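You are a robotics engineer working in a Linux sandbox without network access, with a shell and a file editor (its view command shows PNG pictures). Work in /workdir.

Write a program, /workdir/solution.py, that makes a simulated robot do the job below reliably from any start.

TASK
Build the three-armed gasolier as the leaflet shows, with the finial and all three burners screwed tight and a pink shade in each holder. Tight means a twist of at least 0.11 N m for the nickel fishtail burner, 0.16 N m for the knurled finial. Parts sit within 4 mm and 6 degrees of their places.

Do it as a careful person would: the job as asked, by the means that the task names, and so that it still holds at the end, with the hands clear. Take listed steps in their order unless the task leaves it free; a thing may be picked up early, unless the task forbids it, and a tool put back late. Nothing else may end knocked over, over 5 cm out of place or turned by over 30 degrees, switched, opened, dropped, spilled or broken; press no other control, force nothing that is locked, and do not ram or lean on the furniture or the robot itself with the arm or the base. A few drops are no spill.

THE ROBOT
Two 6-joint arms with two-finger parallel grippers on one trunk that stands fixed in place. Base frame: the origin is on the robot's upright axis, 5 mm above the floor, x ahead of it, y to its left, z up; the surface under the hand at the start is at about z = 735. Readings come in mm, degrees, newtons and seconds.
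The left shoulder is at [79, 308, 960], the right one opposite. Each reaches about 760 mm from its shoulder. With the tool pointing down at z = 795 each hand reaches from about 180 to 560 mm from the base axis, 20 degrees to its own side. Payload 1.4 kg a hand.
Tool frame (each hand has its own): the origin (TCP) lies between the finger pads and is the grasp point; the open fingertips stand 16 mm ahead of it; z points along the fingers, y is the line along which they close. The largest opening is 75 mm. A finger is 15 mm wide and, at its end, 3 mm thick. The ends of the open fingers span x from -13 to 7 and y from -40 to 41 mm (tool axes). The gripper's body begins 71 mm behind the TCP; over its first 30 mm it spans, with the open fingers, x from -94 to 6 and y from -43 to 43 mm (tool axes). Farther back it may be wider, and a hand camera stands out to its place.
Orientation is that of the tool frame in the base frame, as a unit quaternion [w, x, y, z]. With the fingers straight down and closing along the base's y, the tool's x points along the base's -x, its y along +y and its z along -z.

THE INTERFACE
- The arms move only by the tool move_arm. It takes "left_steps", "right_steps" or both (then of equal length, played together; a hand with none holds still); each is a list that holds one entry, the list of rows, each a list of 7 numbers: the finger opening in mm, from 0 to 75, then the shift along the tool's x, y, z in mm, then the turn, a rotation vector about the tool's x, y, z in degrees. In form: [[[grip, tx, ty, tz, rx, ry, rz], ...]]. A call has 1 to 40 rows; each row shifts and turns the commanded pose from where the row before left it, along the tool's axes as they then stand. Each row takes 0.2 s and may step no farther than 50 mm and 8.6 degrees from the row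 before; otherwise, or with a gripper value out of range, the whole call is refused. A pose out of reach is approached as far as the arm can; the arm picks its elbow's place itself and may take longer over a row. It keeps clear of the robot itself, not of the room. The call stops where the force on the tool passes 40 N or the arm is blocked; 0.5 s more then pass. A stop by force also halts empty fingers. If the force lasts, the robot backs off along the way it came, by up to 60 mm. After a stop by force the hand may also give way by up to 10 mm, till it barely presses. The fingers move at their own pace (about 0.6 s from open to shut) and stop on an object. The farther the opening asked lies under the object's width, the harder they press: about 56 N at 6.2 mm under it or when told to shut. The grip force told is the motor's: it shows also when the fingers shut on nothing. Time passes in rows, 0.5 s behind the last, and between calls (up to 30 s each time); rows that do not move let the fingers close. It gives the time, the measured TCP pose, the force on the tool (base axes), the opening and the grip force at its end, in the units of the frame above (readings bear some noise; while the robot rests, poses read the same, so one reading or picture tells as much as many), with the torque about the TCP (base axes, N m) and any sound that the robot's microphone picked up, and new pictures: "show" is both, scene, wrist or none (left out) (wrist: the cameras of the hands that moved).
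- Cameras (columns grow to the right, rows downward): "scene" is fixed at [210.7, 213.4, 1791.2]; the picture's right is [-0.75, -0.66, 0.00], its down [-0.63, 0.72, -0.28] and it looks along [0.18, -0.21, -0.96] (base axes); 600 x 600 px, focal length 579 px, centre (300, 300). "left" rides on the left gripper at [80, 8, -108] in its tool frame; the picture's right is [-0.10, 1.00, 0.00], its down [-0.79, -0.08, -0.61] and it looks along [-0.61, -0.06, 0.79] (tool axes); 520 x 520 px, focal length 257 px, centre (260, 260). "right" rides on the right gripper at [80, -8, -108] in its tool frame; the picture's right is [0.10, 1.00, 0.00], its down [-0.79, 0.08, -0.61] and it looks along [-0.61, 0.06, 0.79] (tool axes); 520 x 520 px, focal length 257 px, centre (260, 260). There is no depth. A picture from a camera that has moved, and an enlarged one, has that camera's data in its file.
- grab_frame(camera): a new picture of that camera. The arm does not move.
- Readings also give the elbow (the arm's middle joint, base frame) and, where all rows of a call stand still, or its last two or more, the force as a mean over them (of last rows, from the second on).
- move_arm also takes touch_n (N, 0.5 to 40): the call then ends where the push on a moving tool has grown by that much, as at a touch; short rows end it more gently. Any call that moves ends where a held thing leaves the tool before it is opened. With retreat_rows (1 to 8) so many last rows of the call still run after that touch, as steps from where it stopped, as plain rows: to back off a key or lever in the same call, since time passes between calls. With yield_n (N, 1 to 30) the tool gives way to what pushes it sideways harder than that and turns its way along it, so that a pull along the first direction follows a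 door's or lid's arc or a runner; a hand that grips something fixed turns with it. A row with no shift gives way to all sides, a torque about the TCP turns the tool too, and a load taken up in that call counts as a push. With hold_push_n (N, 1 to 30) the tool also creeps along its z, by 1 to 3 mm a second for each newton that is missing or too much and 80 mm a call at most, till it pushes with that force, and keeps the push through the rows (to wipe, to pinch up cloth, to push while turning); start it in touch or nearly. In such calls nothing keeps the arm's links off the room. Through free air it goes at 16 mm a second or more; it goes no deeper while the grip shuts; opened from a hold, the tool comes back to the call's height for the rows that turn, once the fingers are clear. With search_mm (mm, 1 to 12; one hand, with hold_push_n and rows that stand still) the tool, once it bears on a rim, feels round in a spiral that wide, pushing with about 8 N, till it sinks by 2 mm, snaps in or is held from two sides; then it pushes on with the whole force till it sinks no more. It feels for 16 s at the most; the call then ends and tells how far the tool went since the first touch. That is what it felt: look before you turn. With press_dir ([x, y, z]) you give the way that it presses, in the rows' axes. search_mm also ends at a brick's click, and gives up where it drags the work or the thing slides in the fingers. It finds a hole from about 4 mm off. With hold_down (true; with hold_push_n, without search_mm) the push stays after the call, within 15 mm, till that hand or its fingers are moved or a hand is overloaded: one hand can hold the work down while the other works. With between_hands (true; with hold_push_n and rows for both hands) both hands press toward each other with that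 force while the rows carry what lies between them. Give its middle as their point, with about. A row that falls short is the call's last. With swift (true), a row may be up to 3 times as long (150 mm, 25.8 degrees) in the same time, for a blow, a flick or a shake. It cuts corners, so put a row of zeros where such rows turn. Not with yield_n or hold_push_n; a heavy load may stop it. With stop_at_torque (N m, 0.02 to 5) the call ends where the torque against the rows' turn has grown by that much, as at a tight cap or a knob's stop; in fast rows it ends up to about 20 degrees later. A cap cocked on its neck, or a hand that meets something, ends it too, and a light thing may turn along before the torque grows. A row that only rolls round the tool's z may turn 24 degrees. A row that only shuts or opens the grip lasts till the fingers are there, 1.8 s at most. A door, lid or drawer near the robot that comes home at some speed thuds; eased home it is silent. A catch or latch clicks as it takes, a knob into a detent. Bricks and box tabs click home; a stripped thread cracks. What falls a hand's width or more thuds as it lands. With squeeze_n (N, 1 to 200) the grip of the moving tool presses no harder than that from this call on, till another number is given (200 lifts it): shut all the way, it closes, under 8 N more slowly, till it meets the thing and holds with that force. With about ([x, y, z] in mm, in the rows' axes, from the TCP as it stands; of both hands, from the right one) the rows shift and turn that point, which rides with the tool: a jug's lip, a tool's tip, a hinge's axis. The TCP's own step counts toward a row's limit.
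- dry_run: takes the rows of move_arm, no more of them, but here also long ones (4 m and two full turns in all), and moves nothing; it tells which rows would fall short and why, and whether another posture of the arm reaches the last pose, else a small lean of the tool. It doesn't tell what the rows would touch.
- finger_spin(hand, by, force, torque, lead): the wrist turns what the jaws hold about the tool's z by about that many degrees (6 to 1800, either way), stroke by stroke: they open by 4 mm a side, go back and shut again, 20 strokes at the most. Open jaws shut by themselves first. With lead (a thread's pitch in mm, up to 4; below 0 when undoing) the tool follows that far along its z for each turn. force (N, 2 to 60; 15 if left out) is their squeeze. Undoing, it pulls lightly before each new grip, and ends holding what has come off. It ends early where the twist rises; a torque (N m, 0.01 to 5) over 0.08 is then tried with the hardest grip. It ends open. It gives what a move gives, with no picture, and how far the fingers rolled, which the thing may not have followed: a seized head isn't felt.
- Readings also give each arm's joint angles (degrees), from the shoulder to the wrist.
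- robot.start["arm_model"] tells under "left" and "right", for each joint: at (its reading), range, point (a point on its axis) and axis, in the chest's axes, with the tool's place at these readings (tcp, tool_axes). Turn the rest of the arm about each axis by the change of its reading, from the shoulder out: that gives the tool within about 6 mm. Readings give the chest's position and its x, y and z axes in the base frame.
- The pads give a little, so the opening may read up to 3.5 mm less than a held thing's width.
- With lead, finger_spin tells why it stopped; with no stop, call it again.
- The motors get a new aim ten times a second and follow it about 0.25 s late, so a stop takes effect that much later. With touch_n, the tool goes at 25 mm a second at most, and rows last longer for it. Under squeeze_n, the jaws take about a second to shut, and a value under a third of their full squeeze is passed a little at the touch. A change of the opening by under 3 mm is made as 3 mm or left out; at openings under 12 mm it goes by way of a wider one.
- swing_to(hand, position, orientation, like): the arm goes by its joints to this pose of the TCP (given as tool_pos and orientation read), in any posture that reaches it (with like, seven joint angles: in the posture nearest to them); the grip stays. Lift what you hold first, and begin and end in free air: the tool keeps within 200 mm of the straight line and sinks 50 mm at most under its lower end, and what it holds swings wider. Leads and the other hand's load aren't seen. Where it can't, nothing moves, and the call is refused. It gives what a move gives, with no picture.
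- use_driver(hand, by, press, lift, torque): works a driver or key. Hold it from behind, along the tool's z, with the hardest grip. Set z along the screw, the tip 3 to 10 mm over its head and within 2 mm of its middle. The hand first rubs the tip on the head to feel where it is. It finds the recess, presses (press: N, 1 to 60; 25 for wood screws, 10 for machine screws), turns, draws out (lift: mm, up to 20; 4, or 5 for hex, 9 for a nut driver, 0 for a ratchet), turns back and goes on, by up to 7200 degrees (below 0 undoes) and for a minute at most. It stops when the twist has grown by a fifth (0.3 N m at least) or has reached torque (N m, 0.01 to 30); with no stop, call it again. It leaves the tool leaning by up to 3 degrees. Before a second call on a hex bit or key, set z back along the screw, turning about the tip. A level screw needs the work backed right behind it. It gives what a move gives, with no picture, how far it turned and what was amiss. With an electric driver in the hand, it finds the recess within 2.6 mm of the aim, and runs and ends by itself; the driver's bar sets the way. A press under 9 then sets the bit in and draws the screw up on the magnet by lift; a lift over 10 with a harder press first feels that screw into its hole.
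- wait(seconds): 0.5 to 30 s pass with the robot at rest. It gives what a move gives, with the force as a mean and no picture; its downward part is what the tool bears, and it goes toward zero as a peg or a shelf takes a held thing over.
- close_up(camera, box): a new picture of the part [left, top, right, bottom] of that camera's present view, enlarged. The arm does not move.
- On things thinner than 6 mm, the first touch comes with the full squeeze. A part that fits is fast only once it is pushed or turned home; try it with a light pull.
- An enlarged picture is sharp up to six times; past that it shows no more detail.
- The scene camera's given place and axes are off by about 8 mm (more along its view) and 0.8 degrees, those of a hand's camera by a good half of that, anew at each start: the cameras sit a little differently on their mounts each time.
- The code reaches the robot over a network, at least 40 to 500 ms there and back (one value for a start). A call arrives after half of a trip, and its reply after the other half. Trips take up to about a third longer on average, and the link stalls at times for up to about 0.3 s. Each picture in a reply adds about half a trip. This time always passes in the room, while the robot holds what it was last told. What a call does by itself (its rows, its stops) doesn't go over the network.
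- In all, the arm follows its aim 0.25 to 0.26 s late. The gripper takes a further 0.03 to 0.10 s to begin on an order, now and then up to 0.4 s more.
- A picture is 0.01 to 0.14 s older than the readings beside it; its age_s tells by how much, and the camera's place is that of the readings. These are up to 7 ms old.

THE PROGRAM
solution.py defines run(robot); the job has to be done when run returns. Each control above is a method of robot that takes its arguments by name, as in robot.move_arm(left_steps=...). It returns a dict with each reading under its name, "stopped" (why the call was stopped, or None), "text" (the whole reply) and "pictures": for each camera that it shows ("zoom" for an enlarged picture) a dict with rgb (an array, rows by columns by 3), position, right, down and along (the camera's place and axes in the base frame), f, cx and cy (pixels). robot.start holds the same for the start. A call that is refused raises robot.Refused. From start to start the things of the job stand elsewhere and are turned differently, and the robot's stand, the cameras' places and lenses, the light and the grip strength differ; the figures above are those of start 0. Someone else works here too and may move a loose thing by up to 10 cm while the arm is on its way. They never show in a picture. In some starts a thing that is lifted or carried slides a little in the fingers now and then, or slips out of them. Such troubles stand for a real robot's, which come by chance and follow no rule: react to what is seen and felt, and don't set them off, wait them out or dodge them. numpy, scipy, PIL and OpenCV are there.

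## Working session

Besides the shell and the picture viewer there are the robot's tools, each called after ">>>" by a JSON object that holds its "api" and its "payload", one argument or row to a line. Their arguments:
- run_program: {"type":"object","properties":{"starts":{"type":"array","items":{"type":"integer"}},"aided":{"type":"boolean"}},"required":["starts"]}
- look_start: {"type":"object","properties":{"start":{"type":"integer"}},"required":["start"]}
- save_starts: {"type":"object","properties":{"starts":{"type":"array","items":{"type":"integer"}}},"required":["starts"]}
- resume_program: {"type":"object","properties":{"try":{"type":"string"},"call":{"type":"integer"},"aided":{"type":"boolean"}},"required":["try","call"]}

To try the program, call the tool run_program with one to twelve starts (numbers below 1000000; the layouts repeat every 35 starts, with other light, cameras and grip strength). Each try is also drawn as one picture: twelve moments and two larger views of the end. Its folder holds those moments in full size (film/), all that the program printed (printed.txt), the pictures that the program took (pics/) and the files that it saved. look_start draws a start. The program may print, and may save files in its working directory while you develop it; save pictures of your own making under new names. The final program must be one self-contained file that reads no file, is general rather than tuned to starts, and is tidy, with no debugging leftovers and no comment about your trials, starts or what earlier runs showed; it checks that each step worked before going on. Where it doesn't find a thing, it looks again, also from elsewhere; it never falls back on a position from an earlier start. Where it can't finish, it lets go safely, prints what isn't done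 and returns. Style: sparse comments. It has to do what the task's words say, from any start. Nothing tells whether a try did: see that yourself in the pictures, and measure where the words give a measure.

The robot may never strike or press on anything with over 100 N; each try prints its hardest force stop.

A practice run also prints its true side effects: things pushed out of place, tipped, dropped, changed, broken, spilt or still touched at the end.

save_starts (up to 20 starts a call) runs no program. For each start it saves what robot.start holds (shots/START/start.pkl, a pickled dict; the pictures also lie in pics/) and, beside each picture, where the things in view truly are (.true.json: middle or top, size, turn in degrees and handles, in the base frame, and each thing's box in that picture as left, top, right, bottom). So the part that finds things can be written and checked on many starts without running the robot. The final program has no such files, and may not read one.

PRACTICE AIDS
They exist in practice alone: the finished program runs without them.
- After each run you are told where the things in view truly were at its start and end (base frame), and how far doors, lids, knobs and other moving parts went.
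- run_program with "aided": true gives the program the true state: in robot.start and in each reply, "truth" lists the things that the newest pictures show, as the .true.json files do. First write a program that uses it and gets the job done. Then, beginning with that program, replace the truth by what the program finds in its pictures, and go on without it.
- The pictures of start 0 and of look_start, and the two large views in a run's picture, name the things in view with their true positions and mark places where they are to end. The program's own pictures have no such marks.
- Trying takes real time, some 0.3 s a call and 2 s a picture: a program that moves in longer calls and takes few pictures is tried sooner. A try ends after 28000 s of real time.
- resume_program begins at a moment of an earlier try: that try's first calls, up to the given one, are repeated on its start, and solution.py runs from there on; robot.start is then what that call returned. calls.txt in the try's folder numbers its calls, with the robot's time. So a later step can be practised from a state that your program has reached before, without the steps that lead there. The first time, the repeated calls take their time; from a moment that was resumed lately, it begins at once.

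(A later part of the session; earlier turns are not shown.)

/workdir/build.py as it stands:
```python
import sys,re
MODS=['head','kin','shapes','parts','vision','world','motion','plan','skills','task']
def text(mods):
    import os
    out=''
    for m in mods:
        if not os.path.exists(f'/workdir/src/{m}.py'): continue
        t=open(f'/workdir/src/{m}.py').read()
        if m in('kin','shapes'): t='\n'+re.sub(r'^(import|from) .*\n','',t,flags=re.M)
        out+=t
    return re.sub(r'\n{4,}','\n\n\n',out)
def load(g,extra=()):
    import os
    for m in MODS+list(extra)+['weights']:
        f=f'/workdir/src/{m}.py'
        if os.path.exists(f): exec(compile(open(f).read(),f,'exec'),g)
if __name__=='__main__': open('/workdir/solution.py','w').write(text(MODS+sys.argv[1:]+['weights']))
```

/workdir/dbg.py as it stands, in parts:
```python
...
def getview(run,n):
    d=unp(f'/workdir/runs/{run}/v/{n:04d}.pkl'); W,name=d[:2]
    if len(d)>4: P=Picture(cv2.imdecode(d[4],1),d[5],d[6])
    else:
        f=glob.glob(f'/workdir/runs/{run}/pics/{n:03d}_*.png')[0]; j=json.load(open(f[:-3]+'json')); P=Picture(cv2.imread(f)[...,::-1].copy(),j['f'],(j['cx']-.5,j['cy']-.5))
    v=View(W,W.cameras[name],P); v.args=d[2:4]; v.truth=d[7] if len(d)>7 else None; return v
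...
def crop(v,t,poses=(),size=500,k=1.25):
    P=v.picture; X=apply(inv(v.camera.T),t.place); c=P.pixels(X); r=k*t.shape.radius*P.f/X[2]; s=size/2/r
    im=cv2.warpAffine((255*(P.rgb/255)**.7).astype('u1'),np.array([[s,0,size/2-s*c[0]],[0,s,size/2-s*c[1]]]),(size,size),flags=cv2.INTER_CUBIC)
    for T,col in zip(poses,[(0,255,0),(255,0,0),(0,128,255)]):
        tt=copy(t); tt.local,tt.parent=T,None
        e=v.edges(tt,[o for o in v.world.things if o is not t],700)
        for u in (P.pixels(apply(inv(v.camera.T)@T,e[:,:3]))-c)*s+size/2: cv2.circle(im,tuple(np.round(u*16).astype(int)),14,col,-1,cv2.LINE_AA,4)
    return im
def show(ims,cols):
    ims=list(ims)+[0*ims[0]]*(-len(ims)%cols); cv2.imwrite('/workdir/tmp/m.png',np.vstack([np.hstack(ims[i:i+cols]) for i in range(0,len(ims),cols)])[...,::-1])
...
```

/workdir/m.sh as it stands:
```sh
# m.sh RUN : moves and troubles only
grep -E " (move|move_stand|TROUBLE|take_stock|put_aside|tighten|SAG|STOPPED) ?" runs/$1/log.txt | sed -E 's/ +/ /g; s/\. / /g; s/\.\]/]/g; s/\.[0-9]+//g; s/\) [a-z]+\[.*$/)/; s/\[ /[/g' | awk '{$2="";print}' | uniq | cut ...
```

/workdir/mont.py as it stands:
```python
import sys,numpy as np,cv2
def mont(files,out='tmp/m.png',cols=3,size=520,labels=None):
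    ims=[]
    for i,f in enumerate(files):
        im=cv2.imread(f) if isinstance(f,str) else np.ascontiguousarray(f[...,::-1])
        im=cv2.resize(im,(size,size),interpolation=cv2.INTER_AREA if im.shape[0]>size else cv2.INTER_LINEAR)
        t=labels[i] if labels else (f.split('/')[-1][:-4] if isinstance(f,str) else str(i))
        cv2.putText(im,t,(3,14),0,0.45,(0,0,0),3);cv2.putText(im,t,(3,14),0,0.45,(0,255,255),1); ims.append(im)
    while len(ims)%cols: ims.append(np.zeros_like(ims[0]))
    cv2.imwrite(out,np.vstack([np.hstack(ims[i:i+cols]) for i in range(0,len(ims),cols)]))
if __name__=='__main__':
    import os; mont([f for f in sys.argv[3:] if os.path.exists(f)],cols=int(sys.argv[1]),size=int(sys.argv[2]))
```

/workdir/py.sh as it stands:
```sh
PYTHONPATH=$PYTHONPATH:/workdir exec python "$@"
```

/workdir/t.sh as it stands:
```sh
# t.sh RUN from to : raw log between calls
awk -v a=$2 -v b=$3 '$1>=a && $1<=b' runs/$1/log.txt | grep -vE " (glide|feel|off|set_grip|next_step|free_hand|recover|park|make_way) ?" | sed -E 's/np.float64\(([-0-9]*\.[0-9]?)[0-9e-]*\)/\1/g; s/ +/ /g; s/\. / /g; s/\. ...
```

View /workdir/tmp/m.png

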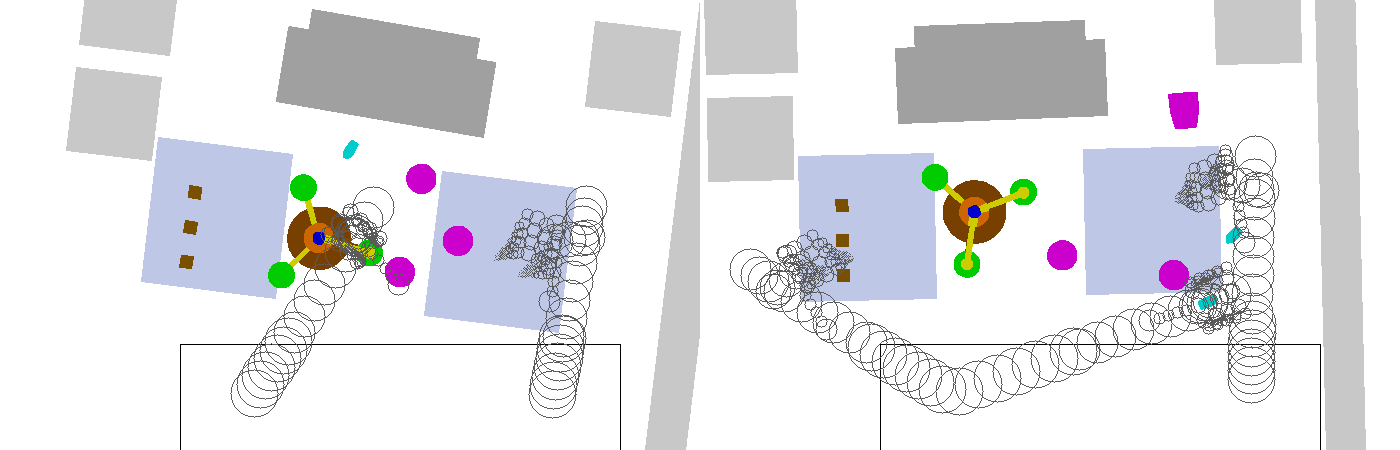

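```bash
cd /workdir && sed -i 's/|make_way) ?"/|make_way|reserved|-> \\[\\[) ?"/' t.sh; for s in 141 144 152 173; do echo == $s; sh m.sh 025_start$s 85 | grep -B1 -A1 -E "TROUBLE" | grep -v "^--"; done
```

```text
== 141
166  move arm[239 368 770] (left g(10,9,3) [379 124 807]/0 True 9)
179  TROUBLE the arm was not gripped
180  move arm[239 368 771] (left g(30,9,3) [379 124 807]/0 True 9)
184  TROUBLE the arm is not where it was
184  move arm[633 505 765] (left g(40,9,3) [503 320 740]/3 False 16)
197  TROUBLE the arm was not gripped
198  move arm[632 505 765] (left g(30,9,3) [502 319 740 ]/3 False 17)
219  TROUBLE no room to leave the arm
224  put_aside left arm[496 326 832]
433  move finial[300 -37 762] (right g(60,24,0) [393 110 861]/0 True 6)
439  TROUBLE the finial has moved
439  move finial[310 -45 761] (right g(70,24,0) [393 110 861]/0 True 6)
467  SAG right [0 -3 2 -10 4 -0]
558  TROUBLE the finial does not go on
563  put_aside right finial[386 104 912]
575  TROUBLE the finial is not where it was
575  take_stock
694  STOPPED stopped in row 20 (left hand): the held thing left the tool; the command
695  TROUBLE stopped in row 20 (left hand): the held thing left the tool; the command
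716  move holder[476 -110 757] (left g(30,51,0) [493 143 849]/1 True 4)
925  move burner[411 -111 768] (left g(0,20,0) [316 183 852]/1 True 5)
932  TROUBLE the left arm fell short
934  move burner[411 -111 768] (left g(-10,20,0) [316 183 852]/1 True 5)
1035  move burner[580 -12 749] (right g(0,37,3) [354 -164 758]/88 False 15)
1046  TROUBLE the burner has moved
1047  move burner[547 -36 790] (right g(70,20,0) [370 9 853]/0 True 7)
1052  TROUBLE the burner has moved
1052  take_stock
1061  move burner[580 -12 750] (right g(0,37,3) [354 -163 758]/88 False 15)
1073  TROUBLE the burner has moved
1074  move burner[540 -38 794] (right g(30,20,0) [369 8 853]/1 True 5)
1079  TROUBLE the burner has moved
1079  take_stock
1087  move burner[577 -13 753] (left g(0,37,3) [366 270 749]/88 False 16)
1096  TROUBLE the burner has moved
1097  take_stock
1111  move burner[580 -12 750] (right g(0,37,3) [355 -163 758]/88 False 16)
1121  TROUBLE the burner has moved
1122  move burner[549 -36 790] (right g(50,20,0) [370 9 853]/0 True 7)
1127  TROUBLE the burner is not where it was
1127  take_stock
== 144
78  STOPPED stopped in row 6 (left hand): the held thing left the tool; the commanded
79  TROUBLE stopped in row 6 (left hand): the held thing left the tool; the commanded
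83  move holder[331 43 740] (left g(0,51,0) [319 -44 742]/0 False 8)
400  STOPPED stopped in row 18 (left hand): the held thing left the tool; the command
401  TROUBLE stopped in row 18 (left hand): the held thing left the tool; the command
416  move holder[322 -44 750] (left g(0,51,0) [312 230 842]/1 True 4)
541  STOPPED stopped in row 6 (left hand): the held thing left the tool; the commande
542  TROUBLE stopped in row 6 (left hand): the held thing left the tool; the commande
544  TROUBLE out of reach
544  move burner[572 -203 743] (right g(-80,20,0) [376 -260 743 ]/88 False 12)
672  STOPPED stopped in row 15 (left hand): the held thing left the tool; the command
673  TROUBLE stopped in row 15 (left hand): the held thing left the tool; the command
688  move burner[595 -312 743] (right g(-50,20,2) [313 48 846]/1 True 10)
699  TROUBLE the burner has moved
700  take_stock
820  move burner[596 -312 743] (right g(-50,20,2) [470 136 846]/1 True 11)
830  TROUBLE the burner has moved
831  take_stock
840  move burner[595 -312 743] (right g(-40,20,2) [471 139 846]/1 True 11)
856  TROUBLE no room to leave the burner
861  put_aside right burner[587 -315 791]
== 152
724  move burner[365 -165 770] (left g(30,20,0) [463 94 854]/1 True 5)
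728  TROUBLE the burner has moved
728  move burner[378 -192 764] (right g(50,20,0) [463 94 854]/1 True 6)
733  TROUBLE the burner is not where it was
733  take_stock
== 173
179  move finial[376 516 752] (left g(-50,24,0) [359 141 852]/0 True 7)
189  TROUBLE the finial has moved
190  take_stock
204  move finial[376 517 752] (left g(-40,24,0) [359 140 852]/0 True 8)
214  TROUBLE the finial has moved
215  take_stock
225  move finial[376 519 750] (left g(-50,24,2) [359 141 852]/0 True 8)
235  TROUBLE the finial has moved
236  take_stock
```

```bash
cd /workdir && sh t.sh 025_start141 170 198; sh t.sh 025_start141 1038 1047; sh t.sh 025_start173 183 190; sh t.sh 025_start144 692 700
```

```text
170  scene x5.6 0.1s arm
170  -> True
173  left x1.9 0.3s arm
175  left x1.9 0.3s arm
177  left x1.9 0.1s arm
179  TROUBLE the arm was not gripped
179  rise left
180  -> (left g(30,9,3.2) [379.3 124.6 807.7]/0 True 9.15)
180  move arm[239 368 771] (left g(30,9,3.2) [379.3 124.6 807.7]/0 True 9.15) arm[379 125 808]
180  pick left arm[239 368 771] g(30,9,3.2)
180  take left arm[239 368 771] g(30,9,3.2) (1.32 [235.3 387.8 781.8]/30 28.70)
180  reach_for left arm[239 368 771] [235.3 387.8 781.8]/30 28.70
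180  travel left [235.3 387.8 821.8]/30 28.70
181  check_on left arm[239 368 771]
182  left x1.0 0.5s fin sha arm-
183  left x2.2 0.4s gone:arm
184  scene x5.6 0.2s
184  TROUBLE the arm is not where it was
184  -> (left g(40,9,3.0) [503 320 740]/3 False 16.46)
184  move arm[633 505 765] (left g(40,9,3.0) [503 320 740]/3 False 16.46) arm[380 125 808]
184  pick left arm[633 505 765] g(40,9,3.0)
184  take left arm[633 505 765] g(40,9,3.0) (1.52 [607.3 520.2 777.8]/37 28.70)
184  reach_for left arm[633 505 765] [607.3 520.2 777.8]/37 28.70
184  travel left [607.3 520.2 817.8]/37 28.70
185  check_on left arm[633 505 765]
186  left x1.0 0.3s arm hol
187  left x2.7 0.4s arm
188  scene x5.6 0.1s arm
188  -> True
191  left x2.5 0.1s arm
193  left x2.5 0.1s arm
195  left x2.5 0.1s arm
197  TROUBLE the arm was not gripped
197  rise left
198  -> (left g(30,9,3.2) [502.9 319.9 740 ]/3 False 17.15)
198  move arm[632 505 765] (left g(30,9,3.2) [502.9 319.9 740 ]/3 False 17.15) arm[379 124 808]
198  pick left arm[632 505 765] g(30,9,3.2)
198  take left arm[632 505 765] g(30,9,3.2) (1.63 [606.2 518.3 780 ]/29 28.70)
198  reach_for left arm[632 505 765] [606.2 518.3 780 ]/29 28.70
198  travel left [606.2 518.3 820 ]/29 28.70
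1038  right x1.0 0.3s bur
1039  right x2.5 0.1s bur
1040  left x6.1 0.2s arm hol bur
1041  scene x5.6 0.4s sta arm hol bur
1041  -> True
1044  right x2.3 0.1s bur-
1046  right x2.3 0.3s bur(58)
1046  TROUBLE the burner has moved
1046  rise right
1047  -> (right g(70,20,0.0) [370 9 853.5]/0 True 7.15)
1047  move burner[547 -36 790] (right g(70,20,0.0) [370 9 853.5]/0 True 7.15) burner[370 9 854]
1047  pick right burner[547 -36 790] g(70,20,0.0)
1047  take right burner[547 -36 790] g(70,20,0.0) (1.00 [547.5 -41.9 799.5]/22 39.70)
1047  reach_for right burner[547 -36 790] [547.5 -41.9 799.5]/22 39.70
1047  travel right [547.5 -41.9 839.5]/22 39.70
183  right x6.1 0.3s arm cov fin
184  scene x8.1 0.1s fin
184  -> True
187  left x2.2 0.1s fin-
189  left x2.2 0.1s gone:finial
189  TROUBLE the finial has moved
189  rise left
190  take_stock
692  right x2.4 0.4s bur
693  left x6.1 0.2s sha bur
694  scene x7.8 0.2s hol bur
694  -> True
697  right x2.3 0.1s bur-
699  right x2.4 0.1s gone:burner
699  TROUBLE the burner has moved
699  rise right
700  take_stock
```

```bash
cd /workdir && python mont.py 4 330 runs/025_start141/v/{0177,0183,0195,1044,1046}.jpg runs/025_start173/v/0187.jpg runs/025_start144/v/0697.jpg runs/025_start152/v/0727.jpg runs/025_start141/v/{0474,0475,0476,0573}.jpg 2>&1 | tail -1; sh t.sh 025_start141 462 558 | grep -E "miss|peck|SAG" | cut -c1-70 | head -24; sh t.sh 025_start141 462 482 | grep " x"
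```

```text
462  miss [3.8 3.3 0.9] [1.1 1.3 0.5 1.7 1.6 1.5]
466  miss [0.6 2.7 3.6] [0.7 0.8 0.3 0.8 0.8 1.6]
467  SAG right [ 0.5 -3.9 2.4 -10.3 4.2 -0.5]
471  miss [1.6 3.1 1.1] [0.6 0.7 0.2 0.7 0.6 1.6]
477  peck [1.3 2.4 0.6] [-0.7, -0.4, 5.8]
481  miss [1 2.3 0.3] [0.5 0.6 0.2 0.6 0.6 1.6]
488  peck [1.3 2.5 0.5] [-1.0, -0.7, 6.4]
492  miss [0.7 2.3 0.3] [0.5 0.6 0.2 0.6 0.5 1.6]
499  peck [2.5 3 0.7] [-0.5, -0.3, 5.9]
503  miss [1.4 2.4 0.1] [0.5 0.6 0.2 0.6 0.5 1.6]
510  peck [1 3.2 0.7] [-0.2, -0.7, 5.0]
514  miss [1.9 2.3 0.2] [0.5 0.5 0.2 0.6 0.5 1.6]
520  peck [1.4 2.6 0.6] [-1.5, -1.4, 5.0]
524  miss [2.1 2.5 0.6] [0.4 0.5 0.2 0.6 0.5 1.6]
527  peck [2.2 3.3 1 ] [0.1, 0.7, 5.7]
531  miss [0.9 2.5 0.1] [0.4 0.5 0.2 0.6 0.5 1.6]
536  peck [0.7 3.1 0.7] [0.1, -1.8, 4.5]
540  miss [2.5 1.4 0.9] [0.4 0.5 0.2 0.6 0.5 1.7]
547  peck [3.3 3.1 0.7] [0.0, -3.2, 4.7]
551  miss [1.9 2.6 0.6] [0.4 0.5 0.2 0.6 0.5 1.7]
558  peck [2.2 3.3 0.6] [-0.6, -0.9, 5.3]
462  scene x5.6 0.7s sta arm arm cov bur sha hol sha arm
464  right x1.8 0.5s sta arm cov- fin(2) arm
465  left x4.2 0.7s sta arm arm cov fin- bur sha hol sha arm
466  scene x5.6 0.7s sta arm arm cov fin- bur sha hol bur sha arm
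469  right x1.7 0.5s sta arm cov- fin arm
470  left x4.2 0.9s sta arm arm cov fin- bur sha hol arm sha+new
471  scene x5.6 0.6s sta arm arm cov fin- bur sha hol bur arm sha(11)
479  right x1.7 0.4s sta arm cov- fin arm
480  left x4.2 0.6s sta arm arm cov fin- bur sha hol arm sha
481  scene x5.6 0.6s sta arm arm cov fin- bur sha hol bur arm sha(5)
```

View /workdir/tmp/m.png

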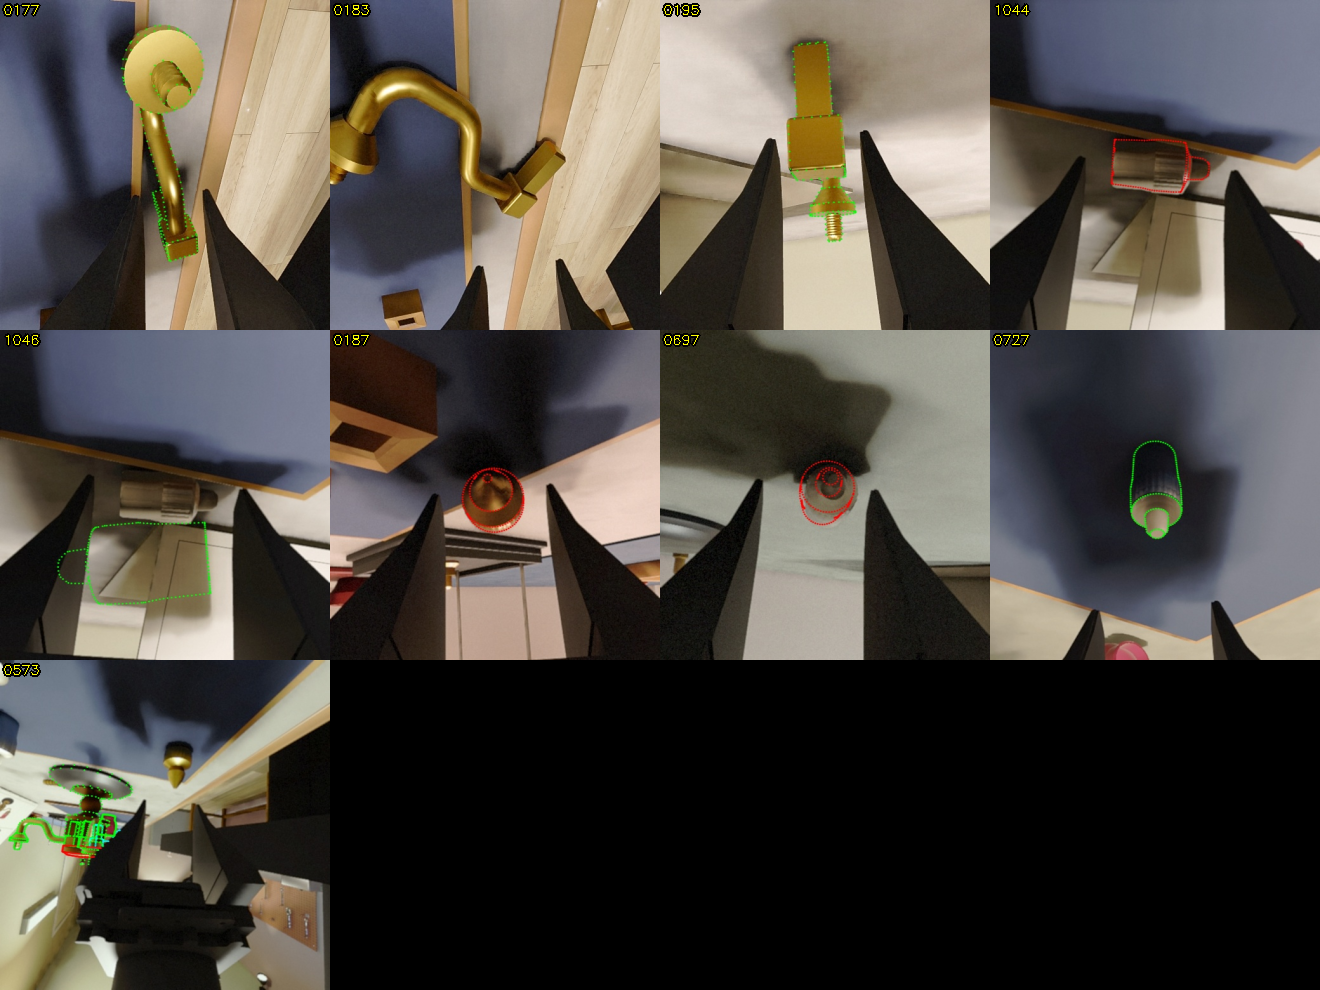

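```bash
cd /workdir && sh t.sh 025_start141 439 462 | grep " x" | cut -c1-80; cat > tmp/a.py <<'E'
from dbg import *
ims=[]
for n in (446,451,452,453,469,470,471,479):
    try: v=getview('025_start141',n)
    except Exception as e: continue
    t=v.world.one('finial'); ims.append(crop(v,t,[t.T],330,2.2))
    print(n,t.place,[ (u['centre'],u['tilt']) for u in v.truth if 'finial' in u['name']],v.world.one('cover').place,[u['centre'] for u in v.truth if 'cover' in u['name']])
show(ims,4)
E
sh py.sh tmp/a.py
```

```text
439  scene x5.6 0.3s sta fin bur sha arm
441  right x1.2 0.4s sta fin hol bur arm
442  right x2.9 0.1s fin
443  left x5.6 0.1s arm fin bur-
444  scene x5.6 0.2s sta fin hol bur arm
447  right x2.3 0.1s fin
449  right x2.3 0.1s fin
452  right x2.3 0.1s fin
453  scene x5.6 0.2s fin hol bur arm
455  right x1.0 0.5s arm cov- fin- bur arm
456  right x1.0 0.5s arm cov- fin(6) bur arm
457  left x2.5 0.8s sta arm arm cov fin- bur sha hol bur sha arm
458  scene x3.7 0.7s sta arm arm cov bur sha hol bur sha arm
460  right x1.8 0.5s sta arm cov- fin- arm
461  left x4.2 0.6s sta arm arm cov fin- bur sha hol sha arm
462  scene x5.6 0.7s sta arm arm cov bur sha hol sha arm
452 [309.57 -47.   795.98] [([305.0, -49.0, 802.0], 90)] [393.9  110.65 854.96] [[389.0, 108.0, 860.0]]
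453 [309.81 -46.87 796.06] [([305.0, -49.0, 802.0], 90)] [393.9  110.65 854.96] [[389.0, 108.0, 860.0]]
469 [394.32 111.68 894.03] [([382.0, 107.0, 898.0], 6)] [393.85 110.54 854.87] [[389.0, 108.0, 860.0]]
470 [394.2  112.05 894.05] [([382.0, 107.0, 898.0], 6)] [393.84 110.54 854.87] [[389.0, 108.0, 860.0]]
471 [394.2  112.06 894.04] [([382.0, 107.0, 898.0], 6)] [393.84 110.52 854.87] [[389.0, 108.0, 860.0]]
479 [393.98 110.83 892.84] [([382.0, 106.0, 897.0], 5)] [393.84 110.54 854.87] [[389.0, 108.0, 860.0]]
```

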